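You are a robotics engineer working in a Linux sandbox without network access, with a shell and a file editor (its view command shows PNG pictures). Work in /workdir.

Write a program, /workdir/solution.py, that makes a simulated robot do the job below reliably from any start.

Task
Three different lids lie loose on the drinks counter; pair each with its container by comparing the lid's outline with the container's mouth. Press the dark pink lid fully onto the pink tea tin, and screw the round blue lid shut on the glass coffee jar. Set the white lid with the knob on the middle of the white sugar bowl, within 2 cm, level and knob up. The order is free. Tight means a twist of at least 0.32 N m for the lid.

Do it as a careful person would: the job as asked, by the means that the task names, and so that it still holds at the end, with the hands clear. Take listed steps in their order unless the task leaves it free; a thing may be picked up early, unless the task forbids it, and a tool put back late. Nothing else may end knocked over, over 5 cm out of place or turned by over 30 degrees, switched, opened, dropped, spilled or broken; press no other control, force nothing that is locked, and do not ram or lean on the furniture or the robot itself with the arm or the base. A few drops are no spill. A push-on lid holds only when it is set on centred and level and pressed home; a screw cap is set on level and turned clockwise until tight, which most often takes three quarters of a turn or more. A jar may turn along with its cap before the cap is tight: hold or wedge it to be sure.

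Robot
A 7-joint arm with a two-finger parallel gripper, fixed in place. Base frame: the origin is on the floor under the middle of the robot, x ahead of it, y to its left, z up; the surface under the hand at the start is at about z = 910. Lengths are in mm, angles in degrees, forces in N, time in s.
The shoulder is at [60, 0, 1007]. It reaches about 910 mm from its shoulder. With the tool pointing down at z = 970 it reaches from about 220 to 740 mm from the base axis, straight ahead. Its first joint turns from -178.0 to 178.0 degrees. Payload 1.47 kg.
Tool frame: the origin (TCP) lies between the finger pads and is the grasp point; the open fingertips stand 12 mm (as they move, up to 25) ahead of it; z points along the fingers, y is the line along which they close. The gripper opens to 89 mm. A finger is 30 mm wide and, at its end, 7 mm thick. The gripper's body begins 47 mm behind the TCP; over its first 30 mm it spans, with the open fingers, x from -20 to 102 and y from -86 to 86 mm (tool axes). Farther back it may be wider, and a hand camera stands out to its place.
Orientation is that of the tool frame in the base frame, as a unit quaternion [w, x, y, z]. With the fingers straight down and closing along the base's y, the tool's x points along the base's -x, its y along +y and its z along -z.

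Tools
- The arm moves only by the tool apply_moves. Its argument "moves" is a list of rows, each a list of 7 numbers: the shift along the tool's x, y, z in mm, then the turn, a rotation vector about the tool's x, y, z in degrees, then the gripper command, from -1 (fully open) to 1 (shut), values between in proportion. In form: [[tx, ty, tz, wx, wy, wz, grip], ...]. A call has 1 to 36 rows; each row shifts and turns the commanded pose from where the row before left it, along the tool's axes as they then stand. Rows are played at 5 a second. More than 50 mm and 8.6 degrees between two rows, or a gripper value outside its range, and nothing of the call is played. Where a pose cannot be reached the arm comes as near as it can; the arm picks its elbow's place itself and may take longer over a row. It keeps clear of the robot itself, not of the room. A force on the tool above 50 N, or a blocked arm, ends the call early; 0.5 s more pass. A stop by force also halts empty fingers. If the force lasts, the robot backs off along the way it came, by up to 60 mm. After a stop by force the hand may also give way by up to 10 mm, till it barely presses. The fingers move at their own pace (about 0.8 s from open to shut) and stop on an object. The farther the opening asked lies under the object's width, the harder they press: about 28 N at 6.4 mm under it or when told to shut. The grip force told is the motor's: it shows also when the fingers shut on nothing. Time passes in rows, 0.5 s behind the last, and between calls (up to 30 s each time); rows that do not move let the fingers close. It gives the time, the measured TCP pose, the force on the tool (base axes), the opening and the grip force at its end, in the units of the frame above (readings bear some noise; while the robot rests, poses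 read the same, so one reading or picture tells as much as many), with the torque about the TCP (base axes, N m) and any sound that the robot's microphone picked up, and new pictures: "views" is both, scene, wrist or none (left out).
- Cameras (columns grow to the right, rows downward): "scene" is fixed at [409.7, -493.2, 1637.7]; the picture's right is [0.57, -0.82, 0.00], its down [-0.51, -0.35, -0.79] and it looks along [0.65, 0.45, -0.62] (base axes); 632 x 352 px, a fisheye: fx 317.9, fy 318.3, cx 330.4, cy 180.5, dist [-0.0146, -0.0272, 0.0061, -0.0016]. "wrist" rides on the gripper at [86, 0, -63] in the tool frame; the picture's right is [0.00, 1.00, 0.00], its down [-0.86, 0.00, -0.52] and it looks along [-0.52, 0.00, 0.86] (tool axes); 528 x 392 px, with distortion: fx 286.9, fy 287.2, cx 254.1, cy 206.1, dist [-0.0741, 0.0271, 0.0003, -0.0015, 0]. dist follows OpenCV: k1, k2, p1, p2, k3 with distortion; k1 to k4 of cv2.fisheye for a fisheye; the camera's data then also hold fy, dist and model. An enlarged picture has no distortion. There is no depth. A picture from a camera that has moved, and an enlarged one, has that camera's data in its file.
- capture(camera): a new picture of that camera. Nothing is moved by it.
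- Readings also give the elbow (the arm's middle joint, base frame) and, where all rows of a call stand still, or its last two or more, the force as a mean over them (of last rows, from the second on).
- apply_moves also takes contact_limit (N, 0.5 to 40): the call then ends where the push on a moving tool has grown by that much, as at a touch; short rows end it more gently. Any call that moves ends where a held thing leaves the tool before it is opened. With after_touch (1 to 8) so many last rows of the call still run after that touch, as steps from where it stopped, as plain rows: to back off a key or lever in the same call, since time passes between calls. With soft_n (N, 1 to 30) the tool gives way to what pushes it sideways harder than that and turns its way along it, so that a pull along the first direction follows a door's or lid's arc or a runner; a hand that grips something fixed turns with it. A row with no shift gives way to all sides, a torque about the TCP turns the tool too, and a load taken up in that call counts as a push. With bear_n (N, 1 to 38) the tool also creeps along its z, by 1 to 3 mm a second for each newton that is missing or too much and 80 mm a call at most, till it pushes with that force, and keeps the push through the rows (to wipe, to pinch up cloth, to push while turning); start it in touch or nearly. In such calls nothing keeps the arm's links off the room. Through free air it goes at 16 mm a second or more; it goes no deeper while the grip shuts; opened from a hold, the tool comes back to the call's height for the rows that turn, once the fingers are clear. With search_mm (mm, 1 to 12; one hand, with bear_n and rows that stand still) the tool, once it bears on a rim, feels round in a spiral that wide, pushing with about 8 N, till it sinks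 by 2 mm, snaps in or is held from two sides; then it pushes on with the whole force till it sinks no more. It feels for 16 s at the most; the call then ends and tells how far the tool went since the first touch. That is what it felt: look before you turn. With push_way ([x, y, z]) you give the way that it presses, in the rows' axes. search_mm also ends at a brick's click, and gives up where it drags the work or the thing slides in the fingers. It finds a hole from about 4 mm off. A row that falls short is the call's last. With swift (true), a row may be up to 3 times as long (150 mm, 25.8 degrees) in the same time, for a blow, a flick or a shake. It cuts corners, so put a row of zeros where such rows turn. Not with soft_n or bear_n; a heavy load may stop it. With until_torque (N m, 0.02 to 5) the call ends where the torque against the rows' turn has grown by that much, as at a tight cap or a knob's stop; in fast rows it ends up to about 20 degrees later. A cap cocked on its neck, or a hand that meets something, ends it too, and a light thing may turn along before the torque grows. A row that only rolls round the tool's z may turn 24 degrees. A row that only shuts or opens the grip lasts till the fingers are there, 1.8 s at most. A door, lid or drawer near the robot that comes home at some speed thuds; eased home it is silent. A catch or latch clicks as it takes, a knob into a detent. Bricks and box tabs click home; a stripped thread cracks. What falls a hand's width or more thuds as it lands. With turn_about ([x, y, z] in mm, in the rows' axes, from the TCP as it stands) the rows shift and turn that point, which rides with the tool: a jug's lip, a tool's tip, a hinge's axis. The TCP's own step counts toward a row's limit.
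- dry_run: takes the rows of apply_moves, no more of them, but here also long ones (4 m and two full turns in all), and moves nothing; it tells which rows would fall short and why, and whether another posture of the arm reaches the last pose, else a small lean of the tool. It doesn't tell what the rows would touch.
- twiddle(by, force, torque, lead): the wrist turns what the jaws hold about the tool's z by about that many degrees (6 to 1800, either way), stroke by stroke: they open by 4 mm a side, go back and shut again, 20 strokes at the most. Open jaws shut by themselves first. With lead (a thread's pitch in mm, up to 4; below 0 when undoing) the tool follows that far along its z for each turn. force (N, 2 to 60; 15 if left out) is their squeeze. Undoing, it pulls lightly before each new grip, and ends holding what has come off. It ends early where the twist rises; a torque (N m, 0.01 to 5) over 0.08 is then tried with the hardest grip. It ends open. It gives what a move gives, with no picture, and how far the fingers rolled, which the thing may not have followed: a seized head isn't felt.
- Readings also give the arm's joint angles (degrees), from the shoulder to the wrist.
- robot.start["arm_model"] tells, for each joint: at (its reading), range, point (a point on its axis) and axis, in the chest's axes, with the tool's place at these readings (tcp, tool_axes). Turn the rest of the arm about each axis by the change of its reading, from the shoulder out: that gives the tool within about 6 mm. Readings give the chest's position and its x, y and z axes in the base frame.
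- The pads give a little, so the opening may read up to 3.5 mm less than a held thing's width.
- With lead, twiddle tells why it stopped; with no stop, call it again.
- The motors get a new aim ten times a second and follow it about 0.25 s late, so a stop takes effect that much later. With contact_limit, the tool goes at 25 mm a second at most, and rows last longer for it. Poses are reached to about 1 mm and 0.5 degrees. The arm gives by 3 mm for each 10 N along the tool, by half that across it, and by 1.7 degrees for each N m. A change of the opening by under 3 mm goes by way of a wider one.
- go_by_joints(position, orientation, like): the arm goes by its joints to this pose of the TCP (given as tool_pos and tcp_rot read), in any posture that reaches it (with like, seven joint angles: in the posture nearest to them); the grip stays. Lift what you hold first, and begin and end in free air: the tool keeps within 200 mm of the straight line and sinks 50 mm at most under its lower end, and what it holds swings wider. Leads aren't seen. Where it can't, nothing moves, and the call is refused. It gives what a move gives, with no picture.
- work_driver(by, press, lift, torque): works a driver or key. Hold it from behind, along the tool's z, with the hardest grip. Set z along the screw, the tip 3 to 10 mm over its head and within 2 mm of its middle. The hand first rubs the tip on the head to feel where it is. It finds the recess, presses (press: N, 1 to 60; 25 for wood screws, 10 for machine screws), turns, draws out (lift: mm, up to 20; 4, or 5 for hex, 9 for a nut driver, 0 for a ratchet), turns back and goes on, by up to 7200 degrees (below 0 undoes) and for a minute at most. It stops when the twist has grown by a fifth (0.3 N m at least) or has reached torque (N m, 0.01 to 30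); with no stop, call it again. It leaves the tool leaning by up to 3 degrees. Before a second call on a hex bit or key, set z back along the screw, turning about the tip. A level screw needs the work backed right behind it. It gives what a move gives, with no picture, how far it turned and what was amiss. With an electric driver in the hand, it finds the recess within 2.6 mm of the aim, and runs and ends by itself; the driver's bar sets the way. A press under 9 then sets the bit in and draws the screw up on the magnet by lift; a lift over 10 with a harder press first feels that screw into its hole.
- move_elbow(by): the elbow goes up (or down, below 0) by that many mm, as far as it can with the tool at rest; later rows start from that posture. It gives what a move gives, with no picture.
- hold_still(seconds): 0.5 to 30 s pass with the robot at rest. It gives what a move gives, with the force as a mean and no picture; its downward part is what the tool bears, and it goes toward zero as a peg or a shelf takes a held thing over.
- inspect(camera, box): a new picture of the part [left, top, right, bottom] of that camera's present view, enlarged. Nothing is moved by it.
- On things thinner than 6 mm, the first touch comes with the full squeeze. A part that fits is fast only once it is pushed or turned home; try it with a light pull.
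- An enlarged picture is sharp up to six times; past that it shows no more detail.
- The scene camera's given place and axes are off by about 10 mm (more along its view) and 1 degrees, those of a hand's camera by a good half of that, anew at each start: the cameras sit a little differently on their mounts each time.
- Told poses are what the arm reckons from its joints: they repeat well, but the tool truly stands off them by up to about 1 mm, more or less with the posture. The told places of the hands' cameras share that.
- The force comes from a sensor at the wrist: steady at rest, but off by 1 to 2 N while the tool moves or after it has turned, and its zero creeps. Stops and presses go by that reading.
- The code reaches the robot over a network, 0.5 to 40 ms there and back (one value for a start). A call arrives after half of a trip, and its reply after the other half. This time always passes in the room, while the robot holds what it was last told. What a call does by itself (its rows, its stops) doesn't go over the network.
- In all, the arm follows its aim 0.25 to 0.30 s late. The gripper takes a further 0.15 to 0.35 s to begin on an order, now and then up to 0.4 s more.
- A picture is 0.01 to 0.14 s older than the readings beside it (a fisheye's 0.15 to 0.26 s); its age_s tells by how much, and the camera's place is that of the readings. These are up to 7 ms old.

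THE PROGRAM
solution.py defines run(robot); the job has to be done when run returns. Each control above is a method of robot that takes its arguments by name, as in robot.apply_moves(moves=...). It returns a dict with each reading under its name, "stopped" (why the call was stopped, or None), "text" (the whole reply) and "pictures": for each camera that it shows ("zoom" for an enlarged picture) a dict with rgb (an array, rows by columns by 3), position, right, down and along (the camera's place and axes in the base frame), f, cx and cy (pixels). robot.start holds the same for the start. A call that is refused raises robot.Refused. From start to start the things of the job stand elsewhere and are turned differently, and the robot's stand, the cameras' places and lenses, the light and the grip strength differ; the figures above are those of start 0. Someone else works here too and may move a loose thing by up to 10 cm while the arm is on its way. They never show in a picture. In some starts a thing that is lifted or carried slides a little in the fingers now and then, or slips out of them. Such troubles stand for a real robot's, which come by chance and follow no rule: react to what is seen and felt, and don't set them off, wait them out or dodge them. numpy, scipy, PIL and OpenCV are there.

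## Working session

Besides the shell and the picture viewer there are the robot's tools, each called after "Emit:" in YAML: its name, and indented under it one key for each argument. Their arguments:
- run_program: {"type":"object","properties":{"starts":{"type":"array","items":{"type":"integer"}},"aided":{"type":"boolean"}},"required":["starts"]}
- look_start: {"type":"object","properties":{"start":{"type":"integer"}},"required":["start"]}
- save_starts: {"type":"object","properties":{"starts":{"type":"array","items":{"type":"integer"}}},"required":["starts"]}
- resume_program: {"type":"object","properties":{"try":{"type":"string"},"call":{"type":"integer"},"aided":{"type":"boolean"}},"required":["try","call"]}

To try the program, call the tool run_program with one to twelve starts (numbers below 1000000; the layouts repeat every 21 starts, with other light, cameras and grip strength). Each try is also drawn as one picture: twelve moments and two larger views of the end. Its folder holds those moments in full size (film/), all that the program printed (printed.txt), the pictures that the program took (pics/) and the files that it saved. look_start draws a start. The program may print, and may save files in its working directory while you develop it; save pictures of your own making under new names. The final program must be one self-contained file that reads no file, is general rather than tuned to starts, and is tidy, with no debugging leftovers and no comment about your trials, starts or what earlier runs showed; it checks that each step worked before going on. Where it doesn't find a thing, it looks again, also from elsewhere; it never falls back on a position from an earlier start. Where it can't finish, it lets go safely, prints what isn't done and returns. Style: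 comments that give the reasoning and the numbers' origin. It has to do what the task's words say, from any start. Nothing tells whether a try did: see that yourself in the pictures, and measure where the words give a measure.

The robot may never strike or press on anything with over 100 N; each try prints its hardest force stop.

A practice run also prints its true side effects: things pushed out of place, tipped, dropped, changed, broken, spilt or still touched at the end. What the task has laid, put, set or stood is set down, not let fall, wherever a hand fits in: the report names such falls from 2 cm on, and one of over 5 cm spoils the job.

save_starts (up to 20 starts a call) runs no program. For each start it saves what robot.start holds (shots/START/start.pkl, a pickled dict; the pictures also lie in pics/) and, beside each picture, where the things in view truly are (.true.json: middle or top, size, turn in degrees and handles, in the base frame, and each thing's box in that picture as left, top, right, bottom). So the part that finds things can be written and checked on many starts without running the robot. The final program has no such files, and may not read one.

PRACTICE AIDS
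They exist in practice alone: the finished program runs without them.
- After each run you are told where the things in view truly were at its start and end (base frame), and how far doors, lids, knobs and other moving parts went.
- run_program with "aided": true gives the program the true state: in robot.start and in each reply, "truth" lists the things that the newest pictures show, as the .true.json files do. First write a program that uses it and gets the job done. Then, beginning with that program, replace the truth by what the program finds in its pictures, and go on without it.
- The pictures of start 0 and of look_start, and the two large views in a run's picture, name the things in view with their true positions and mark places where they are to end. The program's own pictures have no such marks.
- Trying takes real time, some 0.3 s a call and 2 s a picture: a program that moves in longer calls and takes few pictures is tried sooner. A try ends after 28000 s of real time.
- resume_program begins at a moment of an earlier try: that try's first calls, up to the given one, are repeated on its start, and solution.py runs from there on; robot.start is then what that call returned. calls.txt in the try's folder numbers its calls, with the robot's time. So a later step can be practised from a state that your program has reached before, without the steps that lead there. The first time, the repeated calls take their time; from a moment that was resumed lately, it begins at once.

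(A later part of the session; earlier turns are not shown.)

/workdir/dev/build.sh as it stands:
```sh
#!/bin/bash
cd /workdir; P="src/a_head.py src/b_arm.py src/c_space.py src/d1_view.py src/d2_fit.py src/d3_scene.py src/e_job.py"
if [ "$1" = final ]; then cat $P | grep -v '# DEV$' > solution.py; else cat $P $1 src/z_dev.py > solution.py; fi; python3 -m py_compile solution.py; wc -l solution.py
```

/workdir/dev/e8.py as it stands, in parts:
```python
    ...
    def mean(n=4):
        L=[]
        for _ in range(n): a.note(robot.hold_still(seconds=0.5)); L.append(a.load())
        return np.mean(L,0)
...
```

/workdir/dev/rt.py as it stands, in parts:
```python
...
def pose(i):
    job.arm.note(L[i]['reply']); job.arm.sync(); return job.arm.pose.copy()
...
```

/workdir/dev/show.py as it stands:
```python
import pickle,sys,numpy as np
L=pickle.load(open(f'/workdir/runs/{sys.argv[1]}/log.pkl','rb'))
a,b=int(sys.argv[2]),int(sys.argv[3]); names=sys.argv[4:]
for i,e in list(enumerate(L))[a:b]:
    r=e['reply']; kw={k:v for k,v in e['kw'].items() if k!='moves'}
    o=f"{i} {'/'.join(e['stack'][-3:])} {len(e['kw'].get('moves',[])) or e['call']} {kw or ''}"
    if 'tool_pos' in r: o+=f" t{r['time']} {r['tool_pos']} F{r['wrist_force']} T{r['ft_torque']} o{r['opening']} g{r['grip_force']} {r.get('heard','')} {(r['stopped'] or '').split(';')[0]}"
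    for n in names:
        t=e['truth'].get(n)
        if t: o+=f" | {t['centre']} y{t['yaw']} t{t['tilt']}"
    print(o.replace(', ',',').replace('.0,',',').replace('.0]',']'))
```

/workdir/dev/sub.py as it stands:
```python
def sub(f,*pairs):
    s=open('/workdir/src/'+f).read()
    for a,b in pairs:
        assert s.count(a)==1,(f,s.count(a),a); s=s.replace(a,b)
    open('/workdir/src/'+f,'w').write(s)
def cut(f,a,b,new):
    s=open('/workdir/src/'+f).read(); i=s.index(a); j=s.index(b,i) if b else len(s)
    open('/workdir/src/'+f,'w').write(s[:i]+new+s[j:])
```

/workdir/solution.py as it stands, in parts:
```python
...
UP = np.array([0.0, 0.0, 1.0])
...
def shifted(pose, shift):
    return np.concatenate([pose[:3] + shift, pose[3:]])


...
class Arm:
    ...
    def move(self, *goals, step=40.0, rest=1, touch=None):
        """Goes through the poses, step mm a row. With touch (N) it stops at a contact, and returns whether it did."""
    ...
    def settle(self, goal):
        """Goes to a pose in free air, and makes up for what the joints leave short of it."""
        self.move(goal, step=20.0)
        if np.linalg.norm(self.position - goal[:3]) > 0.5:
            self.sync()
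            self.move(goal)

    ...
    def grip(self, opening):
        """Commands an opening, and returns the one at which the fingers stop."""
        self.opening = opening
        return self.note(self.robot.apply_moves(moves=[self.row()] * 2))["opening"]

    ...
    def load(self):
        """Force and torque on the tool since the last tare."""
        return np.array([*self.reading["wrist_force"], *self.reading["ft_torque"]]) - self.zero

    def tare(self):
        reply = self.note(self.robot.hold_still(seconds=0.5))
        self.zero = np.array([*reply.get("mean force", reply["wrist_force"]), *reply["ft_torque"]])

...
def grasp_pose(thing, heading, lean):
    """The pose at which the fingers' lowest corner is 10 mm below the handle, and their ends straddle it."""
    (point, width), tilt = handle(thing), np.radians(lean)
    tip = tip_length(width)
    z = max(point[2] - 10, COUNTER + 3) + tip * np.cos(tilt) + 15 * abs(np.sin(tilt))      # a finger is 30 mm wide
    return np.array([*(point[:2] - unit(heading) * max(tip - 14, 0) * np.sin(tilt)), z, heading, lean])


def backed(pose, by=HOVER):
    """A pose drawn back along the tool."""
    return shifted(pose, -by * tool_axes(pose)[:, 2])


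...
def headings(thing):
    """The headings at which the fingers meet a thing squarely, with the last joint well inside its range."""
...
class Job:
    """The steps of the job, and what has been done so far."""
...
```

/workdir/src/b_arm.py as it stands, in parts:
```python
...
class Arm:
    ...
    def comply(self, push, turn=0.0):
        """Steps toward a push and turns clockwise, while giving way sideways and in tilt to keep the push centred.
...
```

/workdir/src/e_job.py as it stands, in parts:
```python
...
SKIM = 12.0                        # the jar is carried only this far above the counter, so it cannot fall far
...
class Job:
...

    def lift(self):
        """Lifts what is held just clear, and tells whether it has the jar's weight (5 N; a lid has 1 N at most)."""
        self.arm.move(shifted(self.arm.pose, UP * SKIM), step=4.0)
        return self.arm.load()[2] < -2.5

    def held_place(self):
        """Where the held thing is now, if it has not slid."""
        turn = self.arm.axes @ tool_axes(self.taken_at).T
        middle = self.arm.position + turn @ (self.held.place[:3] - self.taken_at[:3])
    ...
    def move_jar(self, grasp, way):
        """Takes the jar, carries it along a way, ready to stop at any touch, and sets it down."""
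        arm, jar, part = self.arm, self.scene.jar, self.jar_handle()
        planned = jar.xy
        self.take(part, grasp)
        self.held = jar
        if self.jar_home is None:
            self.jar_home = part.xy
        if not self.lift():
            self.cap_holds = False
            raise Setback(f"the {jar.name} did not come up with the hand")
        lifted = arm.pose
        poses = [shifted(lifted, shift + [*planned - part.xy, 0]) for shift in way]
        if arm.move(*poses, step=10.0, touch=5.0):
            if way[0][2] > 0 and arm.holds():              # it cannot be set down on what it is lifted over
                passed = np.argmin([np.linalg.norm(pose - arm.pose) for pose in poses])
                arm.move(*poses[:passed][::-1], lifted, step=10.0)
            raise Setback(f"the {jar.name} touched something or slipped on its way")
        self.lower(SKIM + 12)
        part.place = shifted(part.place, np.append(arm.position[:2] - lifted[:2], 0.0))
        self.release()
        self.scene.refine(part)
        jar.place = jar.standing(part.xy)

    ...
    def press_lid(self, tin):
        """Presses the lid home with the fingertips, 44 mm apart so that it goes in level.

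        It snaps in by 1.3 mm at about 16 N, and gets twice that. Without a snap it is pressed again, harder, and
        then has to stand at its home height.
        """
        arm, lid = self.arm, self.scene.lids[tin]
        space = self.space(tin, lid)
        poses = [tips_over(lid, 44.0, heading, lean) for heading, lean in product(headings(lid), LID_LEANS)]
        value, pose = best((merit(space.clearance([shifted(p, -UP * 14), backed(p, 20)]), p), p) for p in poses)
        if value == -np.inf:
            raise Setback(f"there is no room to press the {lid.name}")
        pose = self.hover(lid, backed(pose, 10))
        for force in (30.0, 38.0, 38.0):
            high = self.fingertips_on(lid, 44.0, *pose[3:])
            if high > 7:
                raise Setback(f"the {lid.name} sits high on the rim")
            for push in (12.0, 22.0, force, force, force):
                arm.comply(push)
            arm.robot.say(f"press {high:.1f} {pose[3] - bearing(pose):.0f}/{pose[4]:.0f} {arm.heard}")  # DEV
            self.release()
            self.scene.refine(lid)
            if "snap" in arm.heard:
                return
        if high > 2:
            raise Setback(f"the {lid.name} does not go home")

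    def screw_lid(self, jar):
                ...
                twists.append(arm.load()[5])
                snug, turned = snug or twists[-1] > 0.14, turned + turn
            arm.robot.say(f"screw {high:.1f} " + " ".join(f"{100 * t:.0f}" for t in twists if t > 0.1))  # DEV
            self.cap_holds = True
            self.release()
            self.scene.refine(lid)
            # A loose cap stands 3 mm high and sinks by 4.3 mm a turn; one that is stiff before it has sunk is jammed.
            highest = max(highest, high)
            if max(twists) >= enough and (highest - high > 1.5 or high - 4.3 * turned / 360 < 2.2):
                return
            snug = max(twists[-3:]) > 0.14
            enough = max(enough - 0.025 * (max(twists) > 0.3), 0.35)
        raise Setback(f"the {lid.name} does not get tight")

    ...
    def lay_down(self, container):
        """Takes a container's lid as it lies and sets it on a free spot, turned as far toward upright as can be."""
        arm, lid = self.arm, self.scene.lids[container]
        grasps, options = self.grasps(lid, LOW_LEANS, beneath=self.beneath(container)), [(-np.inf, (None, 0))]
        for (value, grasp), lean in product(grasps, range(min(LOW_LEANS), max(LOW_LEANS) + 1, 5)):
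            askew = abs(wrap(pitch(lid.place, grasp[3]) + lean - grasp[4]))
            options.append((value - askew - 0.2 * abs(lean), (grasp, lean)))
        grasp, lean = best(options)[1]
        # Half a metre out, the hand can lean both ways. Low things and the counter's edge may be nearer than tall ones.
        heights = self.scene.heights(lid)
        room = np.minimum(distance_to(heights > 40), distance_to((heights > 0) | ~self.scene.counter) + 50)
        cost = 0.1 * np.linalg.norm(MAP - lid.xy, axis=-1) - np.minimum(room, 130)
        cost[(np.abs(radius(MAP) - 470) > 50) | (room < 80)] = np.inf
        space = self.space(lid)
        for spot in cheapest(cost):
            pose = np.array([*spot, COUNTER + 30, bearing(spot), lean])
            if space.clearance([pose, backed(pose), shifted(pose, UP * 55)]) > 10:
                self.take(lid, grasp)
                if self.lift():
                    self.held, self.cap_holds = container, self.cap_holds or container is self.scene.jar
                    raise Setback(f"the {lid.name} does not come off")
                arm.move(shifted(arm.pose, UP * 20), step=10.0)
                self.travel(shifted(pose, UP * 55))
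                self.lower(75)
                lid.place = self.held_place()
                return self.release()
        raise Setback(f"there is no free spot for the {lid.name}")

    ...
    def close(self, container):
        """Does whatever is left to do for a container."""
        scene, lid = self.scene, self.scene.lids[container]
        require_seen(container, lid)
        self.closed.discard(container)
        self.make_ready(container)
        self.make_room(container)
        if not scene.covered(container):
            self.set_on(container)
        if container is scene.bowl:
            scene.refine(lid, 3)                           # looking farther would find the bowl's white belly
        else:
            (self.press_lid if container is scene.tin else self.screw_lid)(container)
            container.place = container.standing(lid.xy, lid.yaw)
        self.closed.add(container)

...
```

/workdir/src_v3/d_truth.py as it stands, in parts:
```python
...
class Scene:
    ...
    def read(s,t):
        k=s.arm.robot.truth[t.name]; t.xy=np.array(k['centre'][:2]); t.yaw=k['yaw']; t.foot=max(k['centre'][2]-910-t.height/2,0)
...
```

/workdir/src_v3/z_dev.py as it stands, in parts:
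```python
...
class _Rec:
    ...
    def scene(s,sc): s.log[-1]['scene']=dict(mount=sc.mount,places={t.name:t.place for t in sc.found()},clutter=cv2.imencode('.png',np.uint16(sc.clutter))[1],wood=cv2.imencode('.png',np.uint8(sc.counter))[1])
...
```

View /workdir/runs/042_start113/film.png

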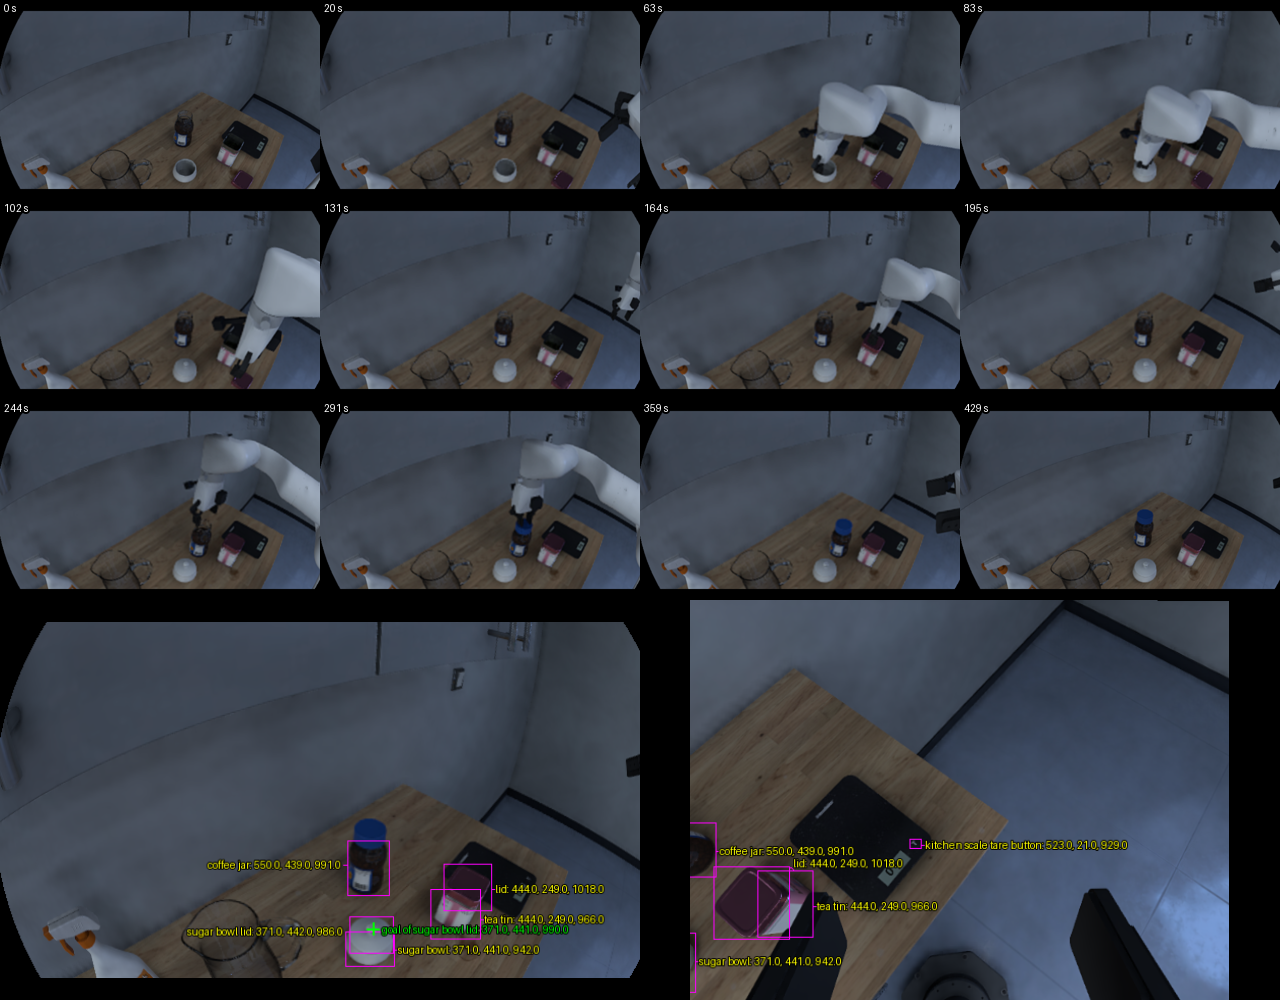

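```bash
cd /workdir; cp solution.py final_v1.py; cat > dev/h5.py <<'E'

def run(robot):
    def tr(): return {k:(robot.truth[k]['centre'],robot.truth[k].get('tilt'),robot.truth[k].get('top')) for k in('pink','tea tin') if k in robot.truth}
    if 'tool_pos' not in robot.start: robot.start=robot.hold_still(seconds=0.5)
    print(robot.start.get('heard'),robot.start['wrist_force'],robot.start['tool_pos'])
    robot.capture(camera='wrist'); print(robot.truth['pink'])
    job=Job(robot); arm=job.arm; lid=job.scene.lids[job.scene.tin]; t=robot.truth['pink']
    lid.place=np.array([*t['centre'],t['yaw'],0,0.])
    h=min(headings(lid),key=lambda h:abs(h-arm.pose[3])); p=grasp_pose(lid,h,0)
    arm.move(backed(p)); arm.settle(backed(p,30)); arm.move(shifted(p,UP*3),step=5,touch=5); arm.tare(); print(arm.grip(0),tr())
    arm.move(shifted(arm.pose,UP*15),step=3); print(arm.load(),tr(),arm.heard)
E
dev/build.sh dev/h5.py
```

```text
1689 solution.py
```

Emit:
resume_program:
  try: "042_start113"
  call: 108
  aided: true

```text
start 113: the program ran to its end; ended at 190 s after 8 calls; force stops 0; side effects: tea tin/cap is still touched; picture: runs/043_start113/film.png
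truly, at the start (base frame, mm): tea tin middle [445.0, 250.0, 966.0], turned 49.0 degrees; sugar bowl lid middle [124.0, 433.0, 928.0], turned 156.0 degrees; sugar bowl middle [371.0, 441.0, 942.0], turned 34.0 degrees; coffee jar middle [551.0, 439.0, 991.0], turned 164.0 degrees; lid middle [193.0, 278.0, 923.0], turned 135.0 degrees; paper cup middle [9.0, 547.0, 965.0], turned -25.0 degrees; lid middle [320.0, 207.0, 919.0], turned 135.0 degrees
truly, at the end (base frame, mm): tea tin middle [444.0, 249.0, 982.0], turned 49.0 degrees; sugar bowl lid middle [371.0, 442.0, 986.0], turned 129.0 degrees; sugar bowl middle [371.0, 441.0, 942.0], turned 34.0 degrees; coffee jar middle [551.0, 439.0, 991.0], turned 164.0 degrees; lid middle [444.0, 249.0, 1033.0], turned -131.0 degrees; kitchen scale middle [544.0, 120.0, 919.0], turned -45.0 degrees; kitchen scale tare button middle [523.0, 21.0, 929.0], slid to -0.0 (shut 0.0, open 2.0); lid middle [193.0, 278.0, 923.0], turned 135.0 degrees; water jug middle [292.0, 632.0, 1015.0], turned -65.0 degrees
truly, parts that move: third wall cupboard cupboard door turns from 0 (shut) to 94 (open) degrees: 0 at the start, 0 to 0 on the way, 0 at the end; kitchen scale tare button slides from 0 (shut) to 2 (open) mm: -0 at the start, -0 to -0 on the way, -0 at the end
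None [-0.1, 0.0, 0.2] [443.6, 249.6, 1094.1]
{'name': 'lid', 'centre': [444.0, 249.0, 1018.0], 'size': [82.0, 82.0, 18.0], 'yaw': -131.0, 'tilt': 0, 'foot_top_z': [1009.0, 1027.0]}
81.7 {'pink': ([444.0, 249.0, 1018.0], 0, None), 'tea tin': ([444.0, 249.0, 966.0], 0, None)}
[ 0.01  0.25 -2.59 -0.06  0.03  0.  ] {'pink': ([444.0, 249.0, 1033.0], 0, None), 'tea tin': ([444.0, 249.0, 982.0], 0, None)} 
cpu 1
```

```bash
cd /workdir; cat > dev/h5.py <<'E'

def run(robot):
    def tr():
        robot.capture(camera='wrist'); return [(robot.truth[k]['centre'][2],robot.truth[k]['foot_top_z']) for k in('pink','tea tin')]
    print(robot.start.get('heard'),robot.start['wrist_force'],robot.start['tool_pos'],tr())
    job=Job(robot); arm=job.arm; arm.opening=44.0
    for push in (12,22,30,30,30,4,1,-2,-5,5,12,25,38,38,38,10,2,-2,-5):
        arm.comply(push); print(push,arm.reading['wrist_force'][2],arm.position[2],arm.reading.get('heard',''),tr())
E
dev/build.sh dev/h5.py
```

```text
1686 solution.py
```

Emit:
resume_program:
  try: "042_start113"
  call: 99
  aided: true

```text
start 113: the program ran to its end; ended at 190 s after 39 calls; force stops 0; side effects: none; picture: runs/044_start113/film.png
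truly, at the start (base frame, mm): tea tin middle [445.0, 250.0, 966.0], turned 49.0 degrees; sugar bowl lid middle [124.0, 433.0, 928.0], turned 156.0 degrees; sugar bowl middle [371.0, 441.0, 942.0], turned 34.0 degrees; coffee jar middle [551.0, 439.0, 991.0], turned 164.0 degrees; lid middle [193.0, 278.0, 923.0], turned 135.0 degrees; paper cup middle [9.0, 547.0, 965.0], turned -25.0 degrees; lid middle [320.0, 207.0, 919.0], turned 135.0 degrees
truly, at the end (base frame, mm): tea tin middle [441.0, 248.0, 966.0], turned 49.0 degrees; sugar bowl lid middle [371.0, 442.0, 986.0], turned 129.0 degrees; sugar bowl middle [371.0, 441.0, 942.0], turned 34.0 degrees; coffee jar middle [551.0, 439.0, 991.0], turned 164.0 degrees; lid middle [442.0, 248.0, 1018.0], turned -131.0 degrees; kitchen scale middle [544.0, 120.0, 919.0], turned -45.0 degrees; kitchen scale tare button middle [523.0, 21.0, 929.0], slid to -0.0 (shut 0.0, open 2.0); lid middle [193.0, 278.0, 923.0], turned 135.0 degrees; water jug middle [292.0, 632.0, 1015.0], turned -65.0 degrees
truly, parts that move: third wall cupboard cupboard door turns from 0 (shut) to 94 (open) degrees: 0 at the start, 0 to 0 on the way, 0 at the end; kitchen scale tare button slides from 0 (shut) to 2 (open) mm: -0 at the start, -0 to -0 on the way, -0 at the end
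6  [(1018.0, [1009.0, 1027.0]), (966.0, [910.0, 1023.0])]
12 11.6 1050.7  [(1018.0, [1009.0, 1028.0]), (967.0, [910.0, 1023.0])]
25 22.8 1049.9  [(1018.0, [1009.0, 1027.0]), (966.0, [910.0, 1023.0])]
38 36.4 1048.8  [(1018.0, [1009.0, 1027.0]), (966.0, [910.0, 1023.0])]
38 36.3 1048.8  [(1018.0, [1009.0, 1027.0]), (966.0, [910.0, 1023.0])]
38 37.8 1048.7  [(1018.0, [1009.0, 1027.0]), (966.0, [910.0, 1023.0])]
10 12.3 1050.4  [(1018.0, [1009.0, 1027.0]), (966.0, [910.0, 1023.0])]
2 4.3 1051.1  [(1018.0, [1009.0, 1027.0]), (966.0, [910.0, 1023.0])]
-2 0.0 1051.9  [(1018.0, [1009.0, 1027.0]), (966.0, [910.0, 1023.0])]
-5 0.0 1054.7  [(1018.0, [1009.0, 1027.0]), (966.0, [910.0, 1023.0])]
cpu 2
```

```bash
cd /workdir; head -12 runs/044_start113/printed.txt; python3 - <<'E'
import pickle,glob,collections
C=collections.Counter()
for r in sorted(glob.glob('runs/0[2-4]*')):
    try: L=pickle.load(open(r+'/log.pkl','rb')); L[0]['stack']
    except Exception: continue
    sn=[i for i,e in enumerate(L) if 'snap' in str(e['reply'].get('heard',''))]
    if sn and 'pink' in L[-1]['truth']:
        i=sn[0]; f=lambda e:(e['truth']['pink']['centre'][2],*e['truth']['pink']['foot_top_z'])
        k=(f(L[i-1]),f(L[-1]),L[i]['stack'][-3]); C[k]+=1
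        if f(L[-1])[0]!=1017 or L[i]['stack'][-3]!='press_lid': print(r,i,k,L[i]['reply']['wrist_force'])
for k,v in C.items(): print(k,v)
print(L[sn[0]]['reply']['text'][-400:] if sn else '')
E
```

```text
snap [0.1, -0.1, 0.6] [445.7, 250.7, 1050.8] [(1018.0, [1009.0, 1027.0]), (966.0, [910.0, 1023.0])]
12 11.7 1050.3  [(1018.0, [1009.0, 1027.0]), (966.0, [910.0, 1023.0])]
22 20.2 1050.1  [(1018.0, [1009.0, 1027.0]), (966.0, [910.0, 1023.0])]
30 29.0 1049.6  [(1018.0, [1009.0, 1027.0]), (966.0, [910.0, 1023.0])]
30 29.0 1049.6  [(1018.0, [1009.0, 1027.0]), (966.0, [910.0, 1023.0])]
30 30.4 1049.4  [(1018.0, [1009.0, 1027.0]), (966.0, [910.0, 1023.0])]
4 6.3 1050.9  [(1018.0, [1009.0, 1027.0]), (966.0, [910.0, 1023.0])]
1 2.4 1051.1  [(1018.0, [1009.0, 1027.0]), (966.0, [910.0, 1023.0])]
-2 0.0 1051.3  [(1018.0, [1009.0, 1027.0]), (966.0, [910.0, 1023.0])]
-5 0.0 1054.6  [(1018.0, [1009.0, 1027.0]), (966.0, [910.0, 1023.0])]
5 0.1 1051.6  [(1018.0, [1009.0, 1027.0]), (966.0, [910.0, 1023.0])]
12 11.6 1050.7  [(1018.0, [1009.0, 1028.0]), (967.0, [910.0, 1023.0])]
runs/020_start11 99 ((1018.0, 1009.0, 1028.0), (1017.0, 1008.0, 1026.0), 'run') [-3.1, 4.4, 29.2]
runs/020_start2 63 ((1018.0, 1009.0, 1028.0), (1017.0, 1008.0, 1026.0), 'run') [-4.6, -3.8, 30.0]
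runs/020_start5 95 ((1018.0, 1009.0, 1028.0), (1017.0, 1008.0, 1026.0), 'run') [-5.1, -2.2, 29.9]
runs/020_start7 73 ((1018.0, 1009.0, 1027.0), (1018.0, 1009.0, 1027.0), 'close_tin') [-0.2, 0.0, -0.1]
runs/020_start8 74 ((1018.0, 1009.0, 1027.0), (1018.0, 1009.0, 1027.0), 'close_tin') [0.1, 0.2, 0.2]
runs/020_start9 92 ((1018.0, 1009.0, 1027.0), (1018.0, 1009.0, 1027.0), 'fingertips_on') [-0.1, -0.2, 0.3]
runs/021_start12 64 ((1018.0, 1009.0, 1028.0), (1018.0, 1009.0, 1027.0), 'close_tin') [0.0, 0.0, -0.3]
runs/021_start13 86 ((1018.0, 1009.0, 1027.0), (1017.0, 1008.0, 1026.0), 'run') [-5.7, -3.7, 29.4]
runs/021_start14 94 ((1018.0, 1009.0, 1027.0), (1017.0, 1008.0, 1026.0), 'run') [-7.7, -1.1, 29.4]
runs/021_start15 96 ((1018.0, 1009.0, 1027.0), (1017.0, 1008.0, 1026.0), 'run') [-5.3, 2.9, 29.8]
runs/021_start16 76 ((1018.0, 1009.0, 1027.0), (1017.0, 1008.0, 1026.0), 'run') [-6.7, -4.9, 30.0]
runs/021_start17 81 ((1018.0, 1009.0, 1027.0), (1017.0, 1008.0, 1026.0), 'run') [-6.1, -2.9, 30.7]
runs/021_start19 67 ((1018.0, 1009.0, 1027.0), (1017.0, 1008.0, 1026.0), 'run') [-7.0, -2.9, 29.5]
runs/021_start20 77 ((1018.0, 1009.0, 1027.0), (1017.0, 1008.0, 1026.0), 'run') [-5.9, -4.1, 30.8]
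runs/021_start39 76 ((1018.0, 1009.0, 1027.0), (1017.0, 1008.0, 1026.0), 'run') [-0.6, 7.6, 29.7]
runs/023_start0 81 ((1018.0, 1009.0, 1027.0), (1017.0, 1008.0, 1026.0), 'close') [-1.5, -4.9, 29.4]
runs/023_start4 82 ((1018.0, 1009.0, 1027.0), (1017.0, 1008.0, 1026.0), 'close') [-2.9, -7.2, 29.8]
runs/023_start6 89 ((1018.0, 1009.0, 1027.0), (1017.0, 1008.0, 1026.0), 'close') [-5.1, -4.3, 29.8]
runs/024_start1 104 ((1018.0, 1009.0, 1027.0), (1017.0, 1008.0, 1026.0), 'close') [-3.7, -6.2, 30.5]
runs/024_start10 86 ((1018.0, 1009.0, 1027.0), (1017.0, 1008.0, 1026.0), 'close') [-8.2, -2.5, 30.0]
runs/024_start2 78 ((1018.0, 1009.0, 1027.0), (1017.0, 1008.0, 1026.0), 'close') [-6.8, -3.9, 29.5]
runs/024_start3 99 ((1018.0, 1009.0, 1027.0), (1017.0, 1008.0, 1026.0), 'close') [-6.5, -2.0, 30.1]
runs/024_start4 222 ((1018.0, 1009.0, 1028.0), (1017.0, 1008.0, 1026.0), 'close') [-2.1, -7.2, 30.1]
runs/024_start5 99 ((1018.0, 1009.0, 1027.0), (1017.0, 1008.0, 1026.0), 'close') [-6.5, -1.0, 29.9]
runs/024_start7 86 ((1018.0, 1009.0, 1027.0), (1017.0, 1008.0, 1026.0), 'close') [-6.7, -3.0, 30.1]
runs/024_start8 86 ((1018.0, 1009.0, 1027.0), (1017.0, 1008.0, 1026.0), 'close') [-7.5, -4.0, 29.9]
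runs/029_start12 74 ((1018.0, 1009.0, 1028.0), (1017.0, 1008.0, 1026.0), 'close') [-6.1, 2.7, 28.9]
runs/029_start13 99 ((1018.0, 1009.0, 1027.0), (1017.0, 1008.0, 1026.0), 'close') [-6.2, -3.0, 29.8]
runs/029_start15 99 ((1018.0, 1009.0, 1027.0), (1017.0, 1008.0, 1026.0), 'close') [-4.5, 3.0, 29.8]
runs/029_start16 146 ((1018.0, 1009.0, 1027.0), (1017.0, 1008.0, 1026.0), 'close') [-7.3, -4.7, 30.4]
runs/029_start17 252 ((1018.0, 1009.0, 1027.0), (1017.0, 1008.0, 1026.0), 'close') [-5.7, -2.6, 30.2]
runs/029_start18 94 ((1018.0, 1009.0, 1027.0), (1017.0, 1008.0, 1026.0), 'close') [-1.8, 6.8, 30.2]
runs/029_start19 87 ((1018.0, 1009.0, 1027.0), (1017.0, 1008.0, 1026.0), 'close') [-5.9, -2.7, 30.1]
runs/029_start20 107 ((1018.0, 1009.0, 1027.0), (1017.0, 1008.0, 1026.0), 'close') [-3.8, -6.4, 29.4]
runs/029_start9 85 ((1018.0, 1009.0, 1027.0), (1017.0, 1008.0, 1026.0), 'close') [-5.6, -2.2, 29.4]
runs/044_start113 0 ((1018.0, 1009.0, 1027.0), (1018.0, 1009.0, 1027.0), '_run_code') [0.1, -0.1, 0.6]
((1018.0, 1009.0, 1028.0), (1017.0, 1008.0, 1026.0), 'run') 3
((1018.0, 1009.0, 1027.0), (1018.0, 1009.0, 1027.0), 'close_tin') 2
((1018.0, 1009.0, 1027.0), (1018.0, 1009.0, 1027.0), 'fingertips_on') 1
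((1018.0, 1009.0, 1028.0), (1018.0, 1009.0, 1027.0), 'close_tin') 1
((1018.0, 1009.0, 1027.0), (1017.0, 1008.0, 1026.0), 'run') 8
((1018.0, 1009.0, 1027.0), (1017.0, 1008.0, 1026.0), 'close') 18
((1018.0, 1009.0, 1028.0), (1017.0, 1008.0, 1026.0), 'close') 2
((1018.0, 1009.0, 1027.0), (1017.0, 1008.0, 1026.0), 'press_lid') 57
((1018.0, 1009.0, 1027.0), (1018.0, 1009.0, 1027.0), '_run_code') 1
ngles: [38.7, -3.8, -5.4, 107.3, -0.4, 76.5, -15.4]
elbow: [88.7, 17.1, 1302.9]
joints allow a turn about the tool's z of: [190.0, -160.0]
chest position: [-0.0, -0.2, 1007.1]
chest axes: [[1.0, 0.0, 0.0], [0.0, 1.0, 0.0], [0.0, 0.0, 1.0]]
heard: snap
stopped in row 6: the force on the tool changed by as much as was asked; the commanded pose now lies on the row's line, as far along as the tool got
```

```bash
cd /workdir; cp final_v1.py solution.py; python3 dev/show.py 041_start102 238 247 'coffee jar' | cut -c1-250; ls runs/042_start124/film; python3 - <<'E'
import cv2,numpy as np,glob
ims=[]
for s in range(113,125):
    P=sorted(glob.glob(f'runs/042_start{s}/pics/*wrist*.png'))[-9:]
    def sc(p):
        im=cv2.imread(p).astype(float)+8; b,g,r=im[...,0],im[...,1],im[...,2]
        m=(b/r>2.2); 
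        if m.sum()<50: return -1e9
        return -abs(np.nonzero(m)[1].mean()-264)
    im=cv2.imread(max(P,key=sc))[0:300,60:470]; im=np.uint8(np.clip(im*(115/im.mean()),0,255))
    cv2.putText(im,str(s),(5,20),0,.7,(0,255,255),2); ims.append(im)
cv2.imwrite('dev/ends042.png',np.vstack([np.hstack(ims[i:i+4]) for i in (0,4,8)]))
E
```

```text
238 move_jar/take/move 8 {'contact_limit': 5.0} t375.7 [402.2,-457.9,1078.2] F[0.1,-0.5,-0.2] T[0.04,-0.01,0.02] o88.3 g0.0   | [404,-458,991] y-75.0 t0
239 move_jar/take/tare hold_still {'seconds': 0.5} t376.7 [402.4,-457.8,1078.2] F[0,0,-0.1] T[-0.01,0,0] o88.3 g0.1   | [404,-458,991] y-75.0 t0
240 move_jar/take/grip 2  t379.0 [402.3,-457.8,1078.4] F[-0.3,-0.1,0.1] T[0.02,-0.03,0.02] o65.2 g27.2   | [404,-458,991] y-75.0 t0
241 move_jar/lift/move 4  t380.3 [402.2,-457.5,1090.4] F[0.1,0.1,-5.5] T[-0.03,0,0] o65.2 g27.4   | [404,-458,1003] y-75.0 t0
242 carry/move_jar/move 10 {'contact_limit': 5.0} t381.9 [411.3,-466.1,1092.1] F[-0.1,-0.2,0.1] T[0.03,-0.01,0.02] o65.9 g0.0  stopped in row 3: the force on the tool changed by as much as was asked | [414,-468,991] y-76.0 t0
243 run/let_go/tare hold_still {'seconds': 0.5} t382.9 [411.3,-465.9,1092.1] F[-0.3,-0.2,2.3] T[0.05,-0.01,0.01] o64.8 g27.0   | [414,-468,991] y-76.0 t0
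244 let_go/lower/move 16 {'contact_limit': 3.0} t384.0 [411.3,-465.8,1092.1] F[0.5,-0.4,1.1] T[-0.04,0,-0.02] o64.8 g26.6  stopped in row 3: the force on the tool changed by as much as was asked | [414,-468,991] y-76.0 t0
245 let_go/release/grip 2  t385.3 [411.3,-465.8,1092.1] F[0.1,0,-0.2] T[-0.01,0,0] o88.8 g0.1   | [414,-468,991] y-76.0 t0
246 let_go/release/move 5  t386.8 [399.6,-450.8,1133.5] F[-0.1,0.2,0.2] T[-0.01,0,0] o88.8 g0.1   | [414,-468,991] y-76.0 t0
00_0s.png
01_26s.png
02_62s.png
03_95s.png
04_120s.png
05_143s.png
06_195s.png
07_240s.png
08_313s.png
09_393s.png
10_460s.png
11_567s.png
```

View /workdir/dev/ends042.png

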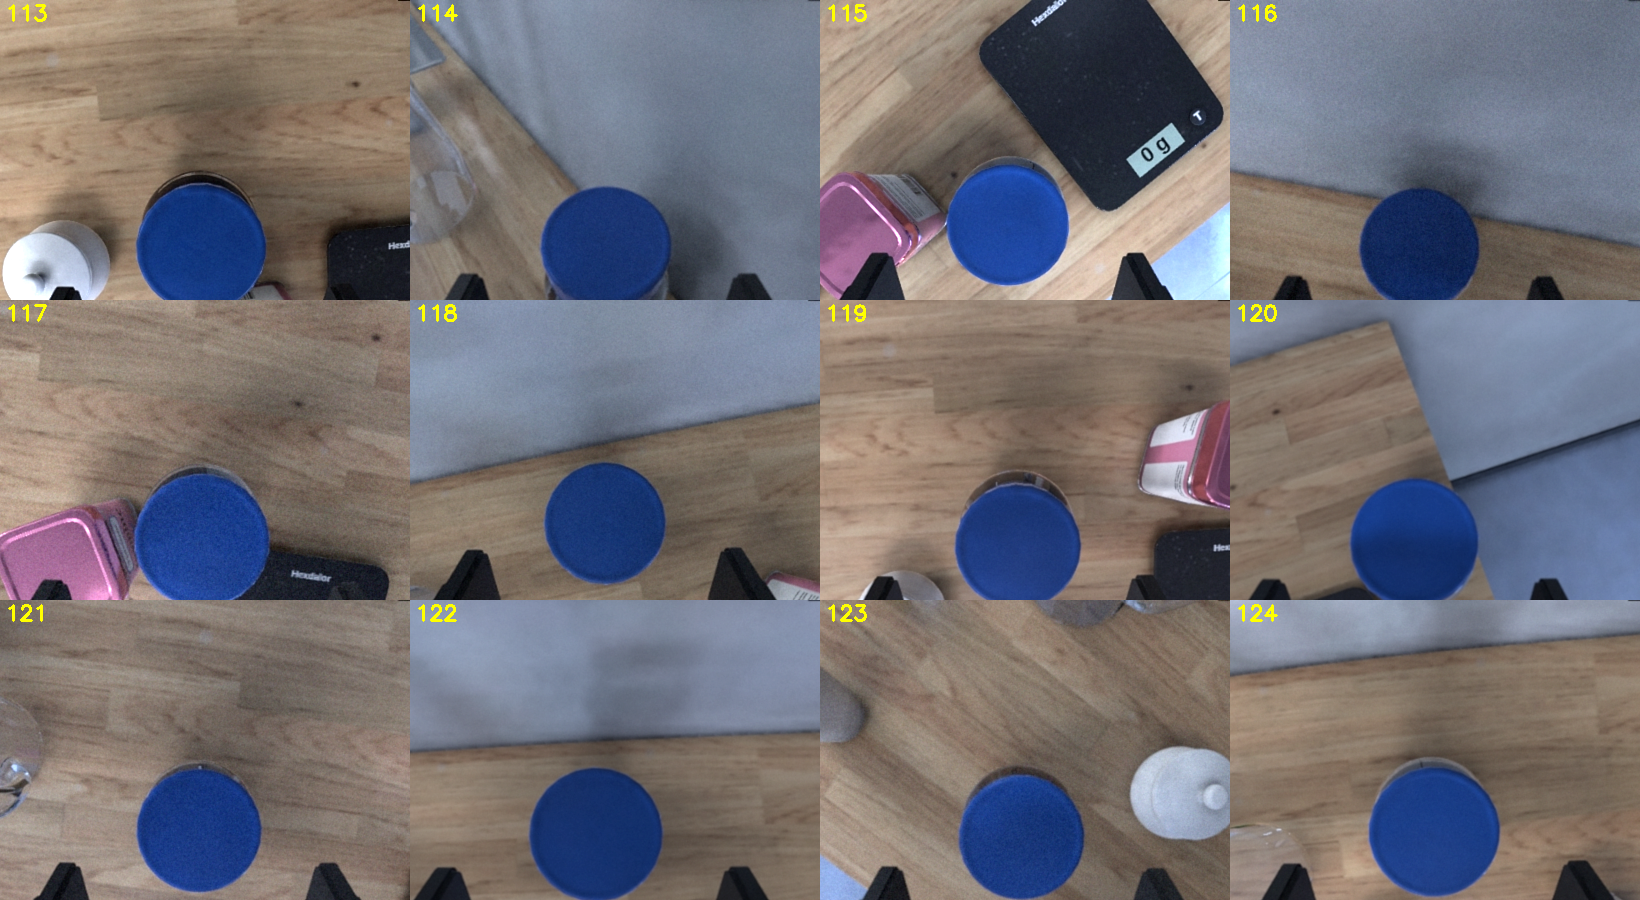

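```bash
cd /workdir; cat > /tmp/e.py <<'E'
import sys; sys.path.insert(0,'/workdir/dev')
from sub import *
sub('e_job.py',('''    def lift(self):
        """Lifts what is held just clear, and tells whether it has the jar's weight (5 N; a lid has 1 N at most)."""
        self.arm.move(shifted(self.arm.pose, UP * SKIM), step=4.0)
        return self.arm.load()[2] < -2.5
''','''    def lift(self):
        """Lifts what is held just clear."""
        self.arm.move(shifted(self.arm.pose, UP * SKIM), step=4.0)

    def bears_container(self):
        """Whether more than a lid hangs in the fingers: the jar weighs 5 N, the tin 2.6 and a lid 1 at most."""
        return self.arm.load()[2] < -1.9
'''),
('''        if not self.lift():
''','''        self.lift()
        if not self.bears_container():
'''),
('''                if self.lift():
''','''                self.lift()
                if self.bears_container():
'''),
('''        if arm.move(*poses, step=10.0, touch=5.0):
''','''        if arm.move(*poses, step=10.0, touch=5.0):
            mishap = "touched something" if self.bears_container() else "slipped"
'''),
('{jar.name} touched something or slipped on its way','{jar.name} {mishap} on its way'),
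('''            if "snap" in arm.heard:
                return
''','''            if "snap" in arm.heard:
                print(f"The {lid.name} has snapped home")
                return
'''),
('''high - 4.3 * turned / 360 < 2.2):
''','''high - 4.3 * turned / 360 < 2.2):
                print(f"The {lid.name} is tight at {max(twists):.2f} N m")
'''),
('''would find the bowl's white belly
''','''would find the bowl's white belly
            print(f"The {lid.name} lies {np.linalg.norm(lid.xy - container.xy):.0f} mm off the bowl's middle")
'''),
('''        It snaps in by 1.3 mm at about 16 N, and gets twice that.''','''        It snaps in at about 16 N, and gets twice that.'''))
E
python3 /tmp/e.py; dev/build.sh final; awk 'length>120{print FILENAME": "FNR}' solution.py; python3 - <<'E'
import ast,re
s=open('/workdir/solution.py').read(); t=ast.parse(s)
names=[n.name for n in ast.walk(t) if isinstance(n,(ast.FunctionDef,ast.ClassDef))]+[a.asname or a.name for n in ast.walk(t) if isinstance(n,(ast.Import,ast.ImportFrom)) for a in n.names]+re.findall(r'\b[A-Z][A-Z_]{2,}\b',s)
print([n for n in set(names) if len(re.findall(r'\b'+n+r'\b',s))<2])
for f in ast.walk(t):
    if isinstance(f,ast.FunctionDef):
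        st={n.id for n in ast.walk(f) if isinstance(n,ast.Name) and isinstance(n.ctx,ast.Store)}|{a.arg for a in f.args.args}; ld={n.id for n in ast.walk(f) if isinstance(n,ast.Name) and isinstance(n.ctx,ast.Load)}
        if st-ld-{'_','self'}: print(f.name,st-ld)
E
python3 - <<'E'
import pickle,glob,numpy as np
W=[]
for r in sorted(glob.glob('/workdir/runs/04[01]*')+glob.glob('/workdir/runs/03*')):
    try: L=pickle.load(open(r+'/log.pkl','rb'))
    except Exception: continue
    for i,e in enumerate(L):
        if e['stack'][-2:]==['lift','move'] and i>2 and 'wrist_force' in L[i-2]['reply']: W.append((e['stack'][-3],round(e['reply']['wrist_force'][2]-L[i-2]['reply']['wrist_force'][2],1)))
for k in set(w[0] for w in W): v=[w[1] for w in W if w[0]==k]; print(k,len(v),min(v),max(v))
E
sed -n '/def press_lid/,/def screw_lid/p' solution.py
```

```text
1650 solution.py
['MORPH_ELLIPSE', 'TM_CCOEFF_NORMED', 'run', 'INTER_LINEAR']
move_jar 42 -5.8 -4.4
    def press_lid(self, tin):
        """Presses the lid home with the fingertips, 44 mm apart so that it goes in level.

        It snaps in at about 16 N, and gets twice that. Without a snap it is pressed again, harder, and
        then has to stand at its home height.
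        """
        arm, lid = self.arm, self.scene.lids[tin]
        space = self.space(tin, lid)
        poses = [tips_over(lid, 44.0, heading, lean) for heading, lean in product(headings(lid), LID_LEANS)]
        value, pose = best((merit(space.clearance([shifted(p, -UP * 14), backed(p, 20)]), p), p) for p in poses)
        if value == -np.inf:
            raise Setback(f"there is no room to press the {lid.name}")
        pose = self.hover(lid, backed(pose, 10))
        for force in (30.0, 38.0, 38.0):
            high = self.fingertips_on(lid, 44.0, *pose[3:])
            if high > 7:
                raise Setback(f"the {lid.name} sits high on the rim")
            for push in (12.0, 22.0, force, force, force):
                arm.comply(push)
            self.release()
            self.scene.refine(lid)
            if "snap" in arm.heard:
                print(f"The {lid.name} has snapped home")
                return
        if high > 2:
            raise Setback(f"the {lid.name} does not go home")

    def screw_lid(self, jar):
```

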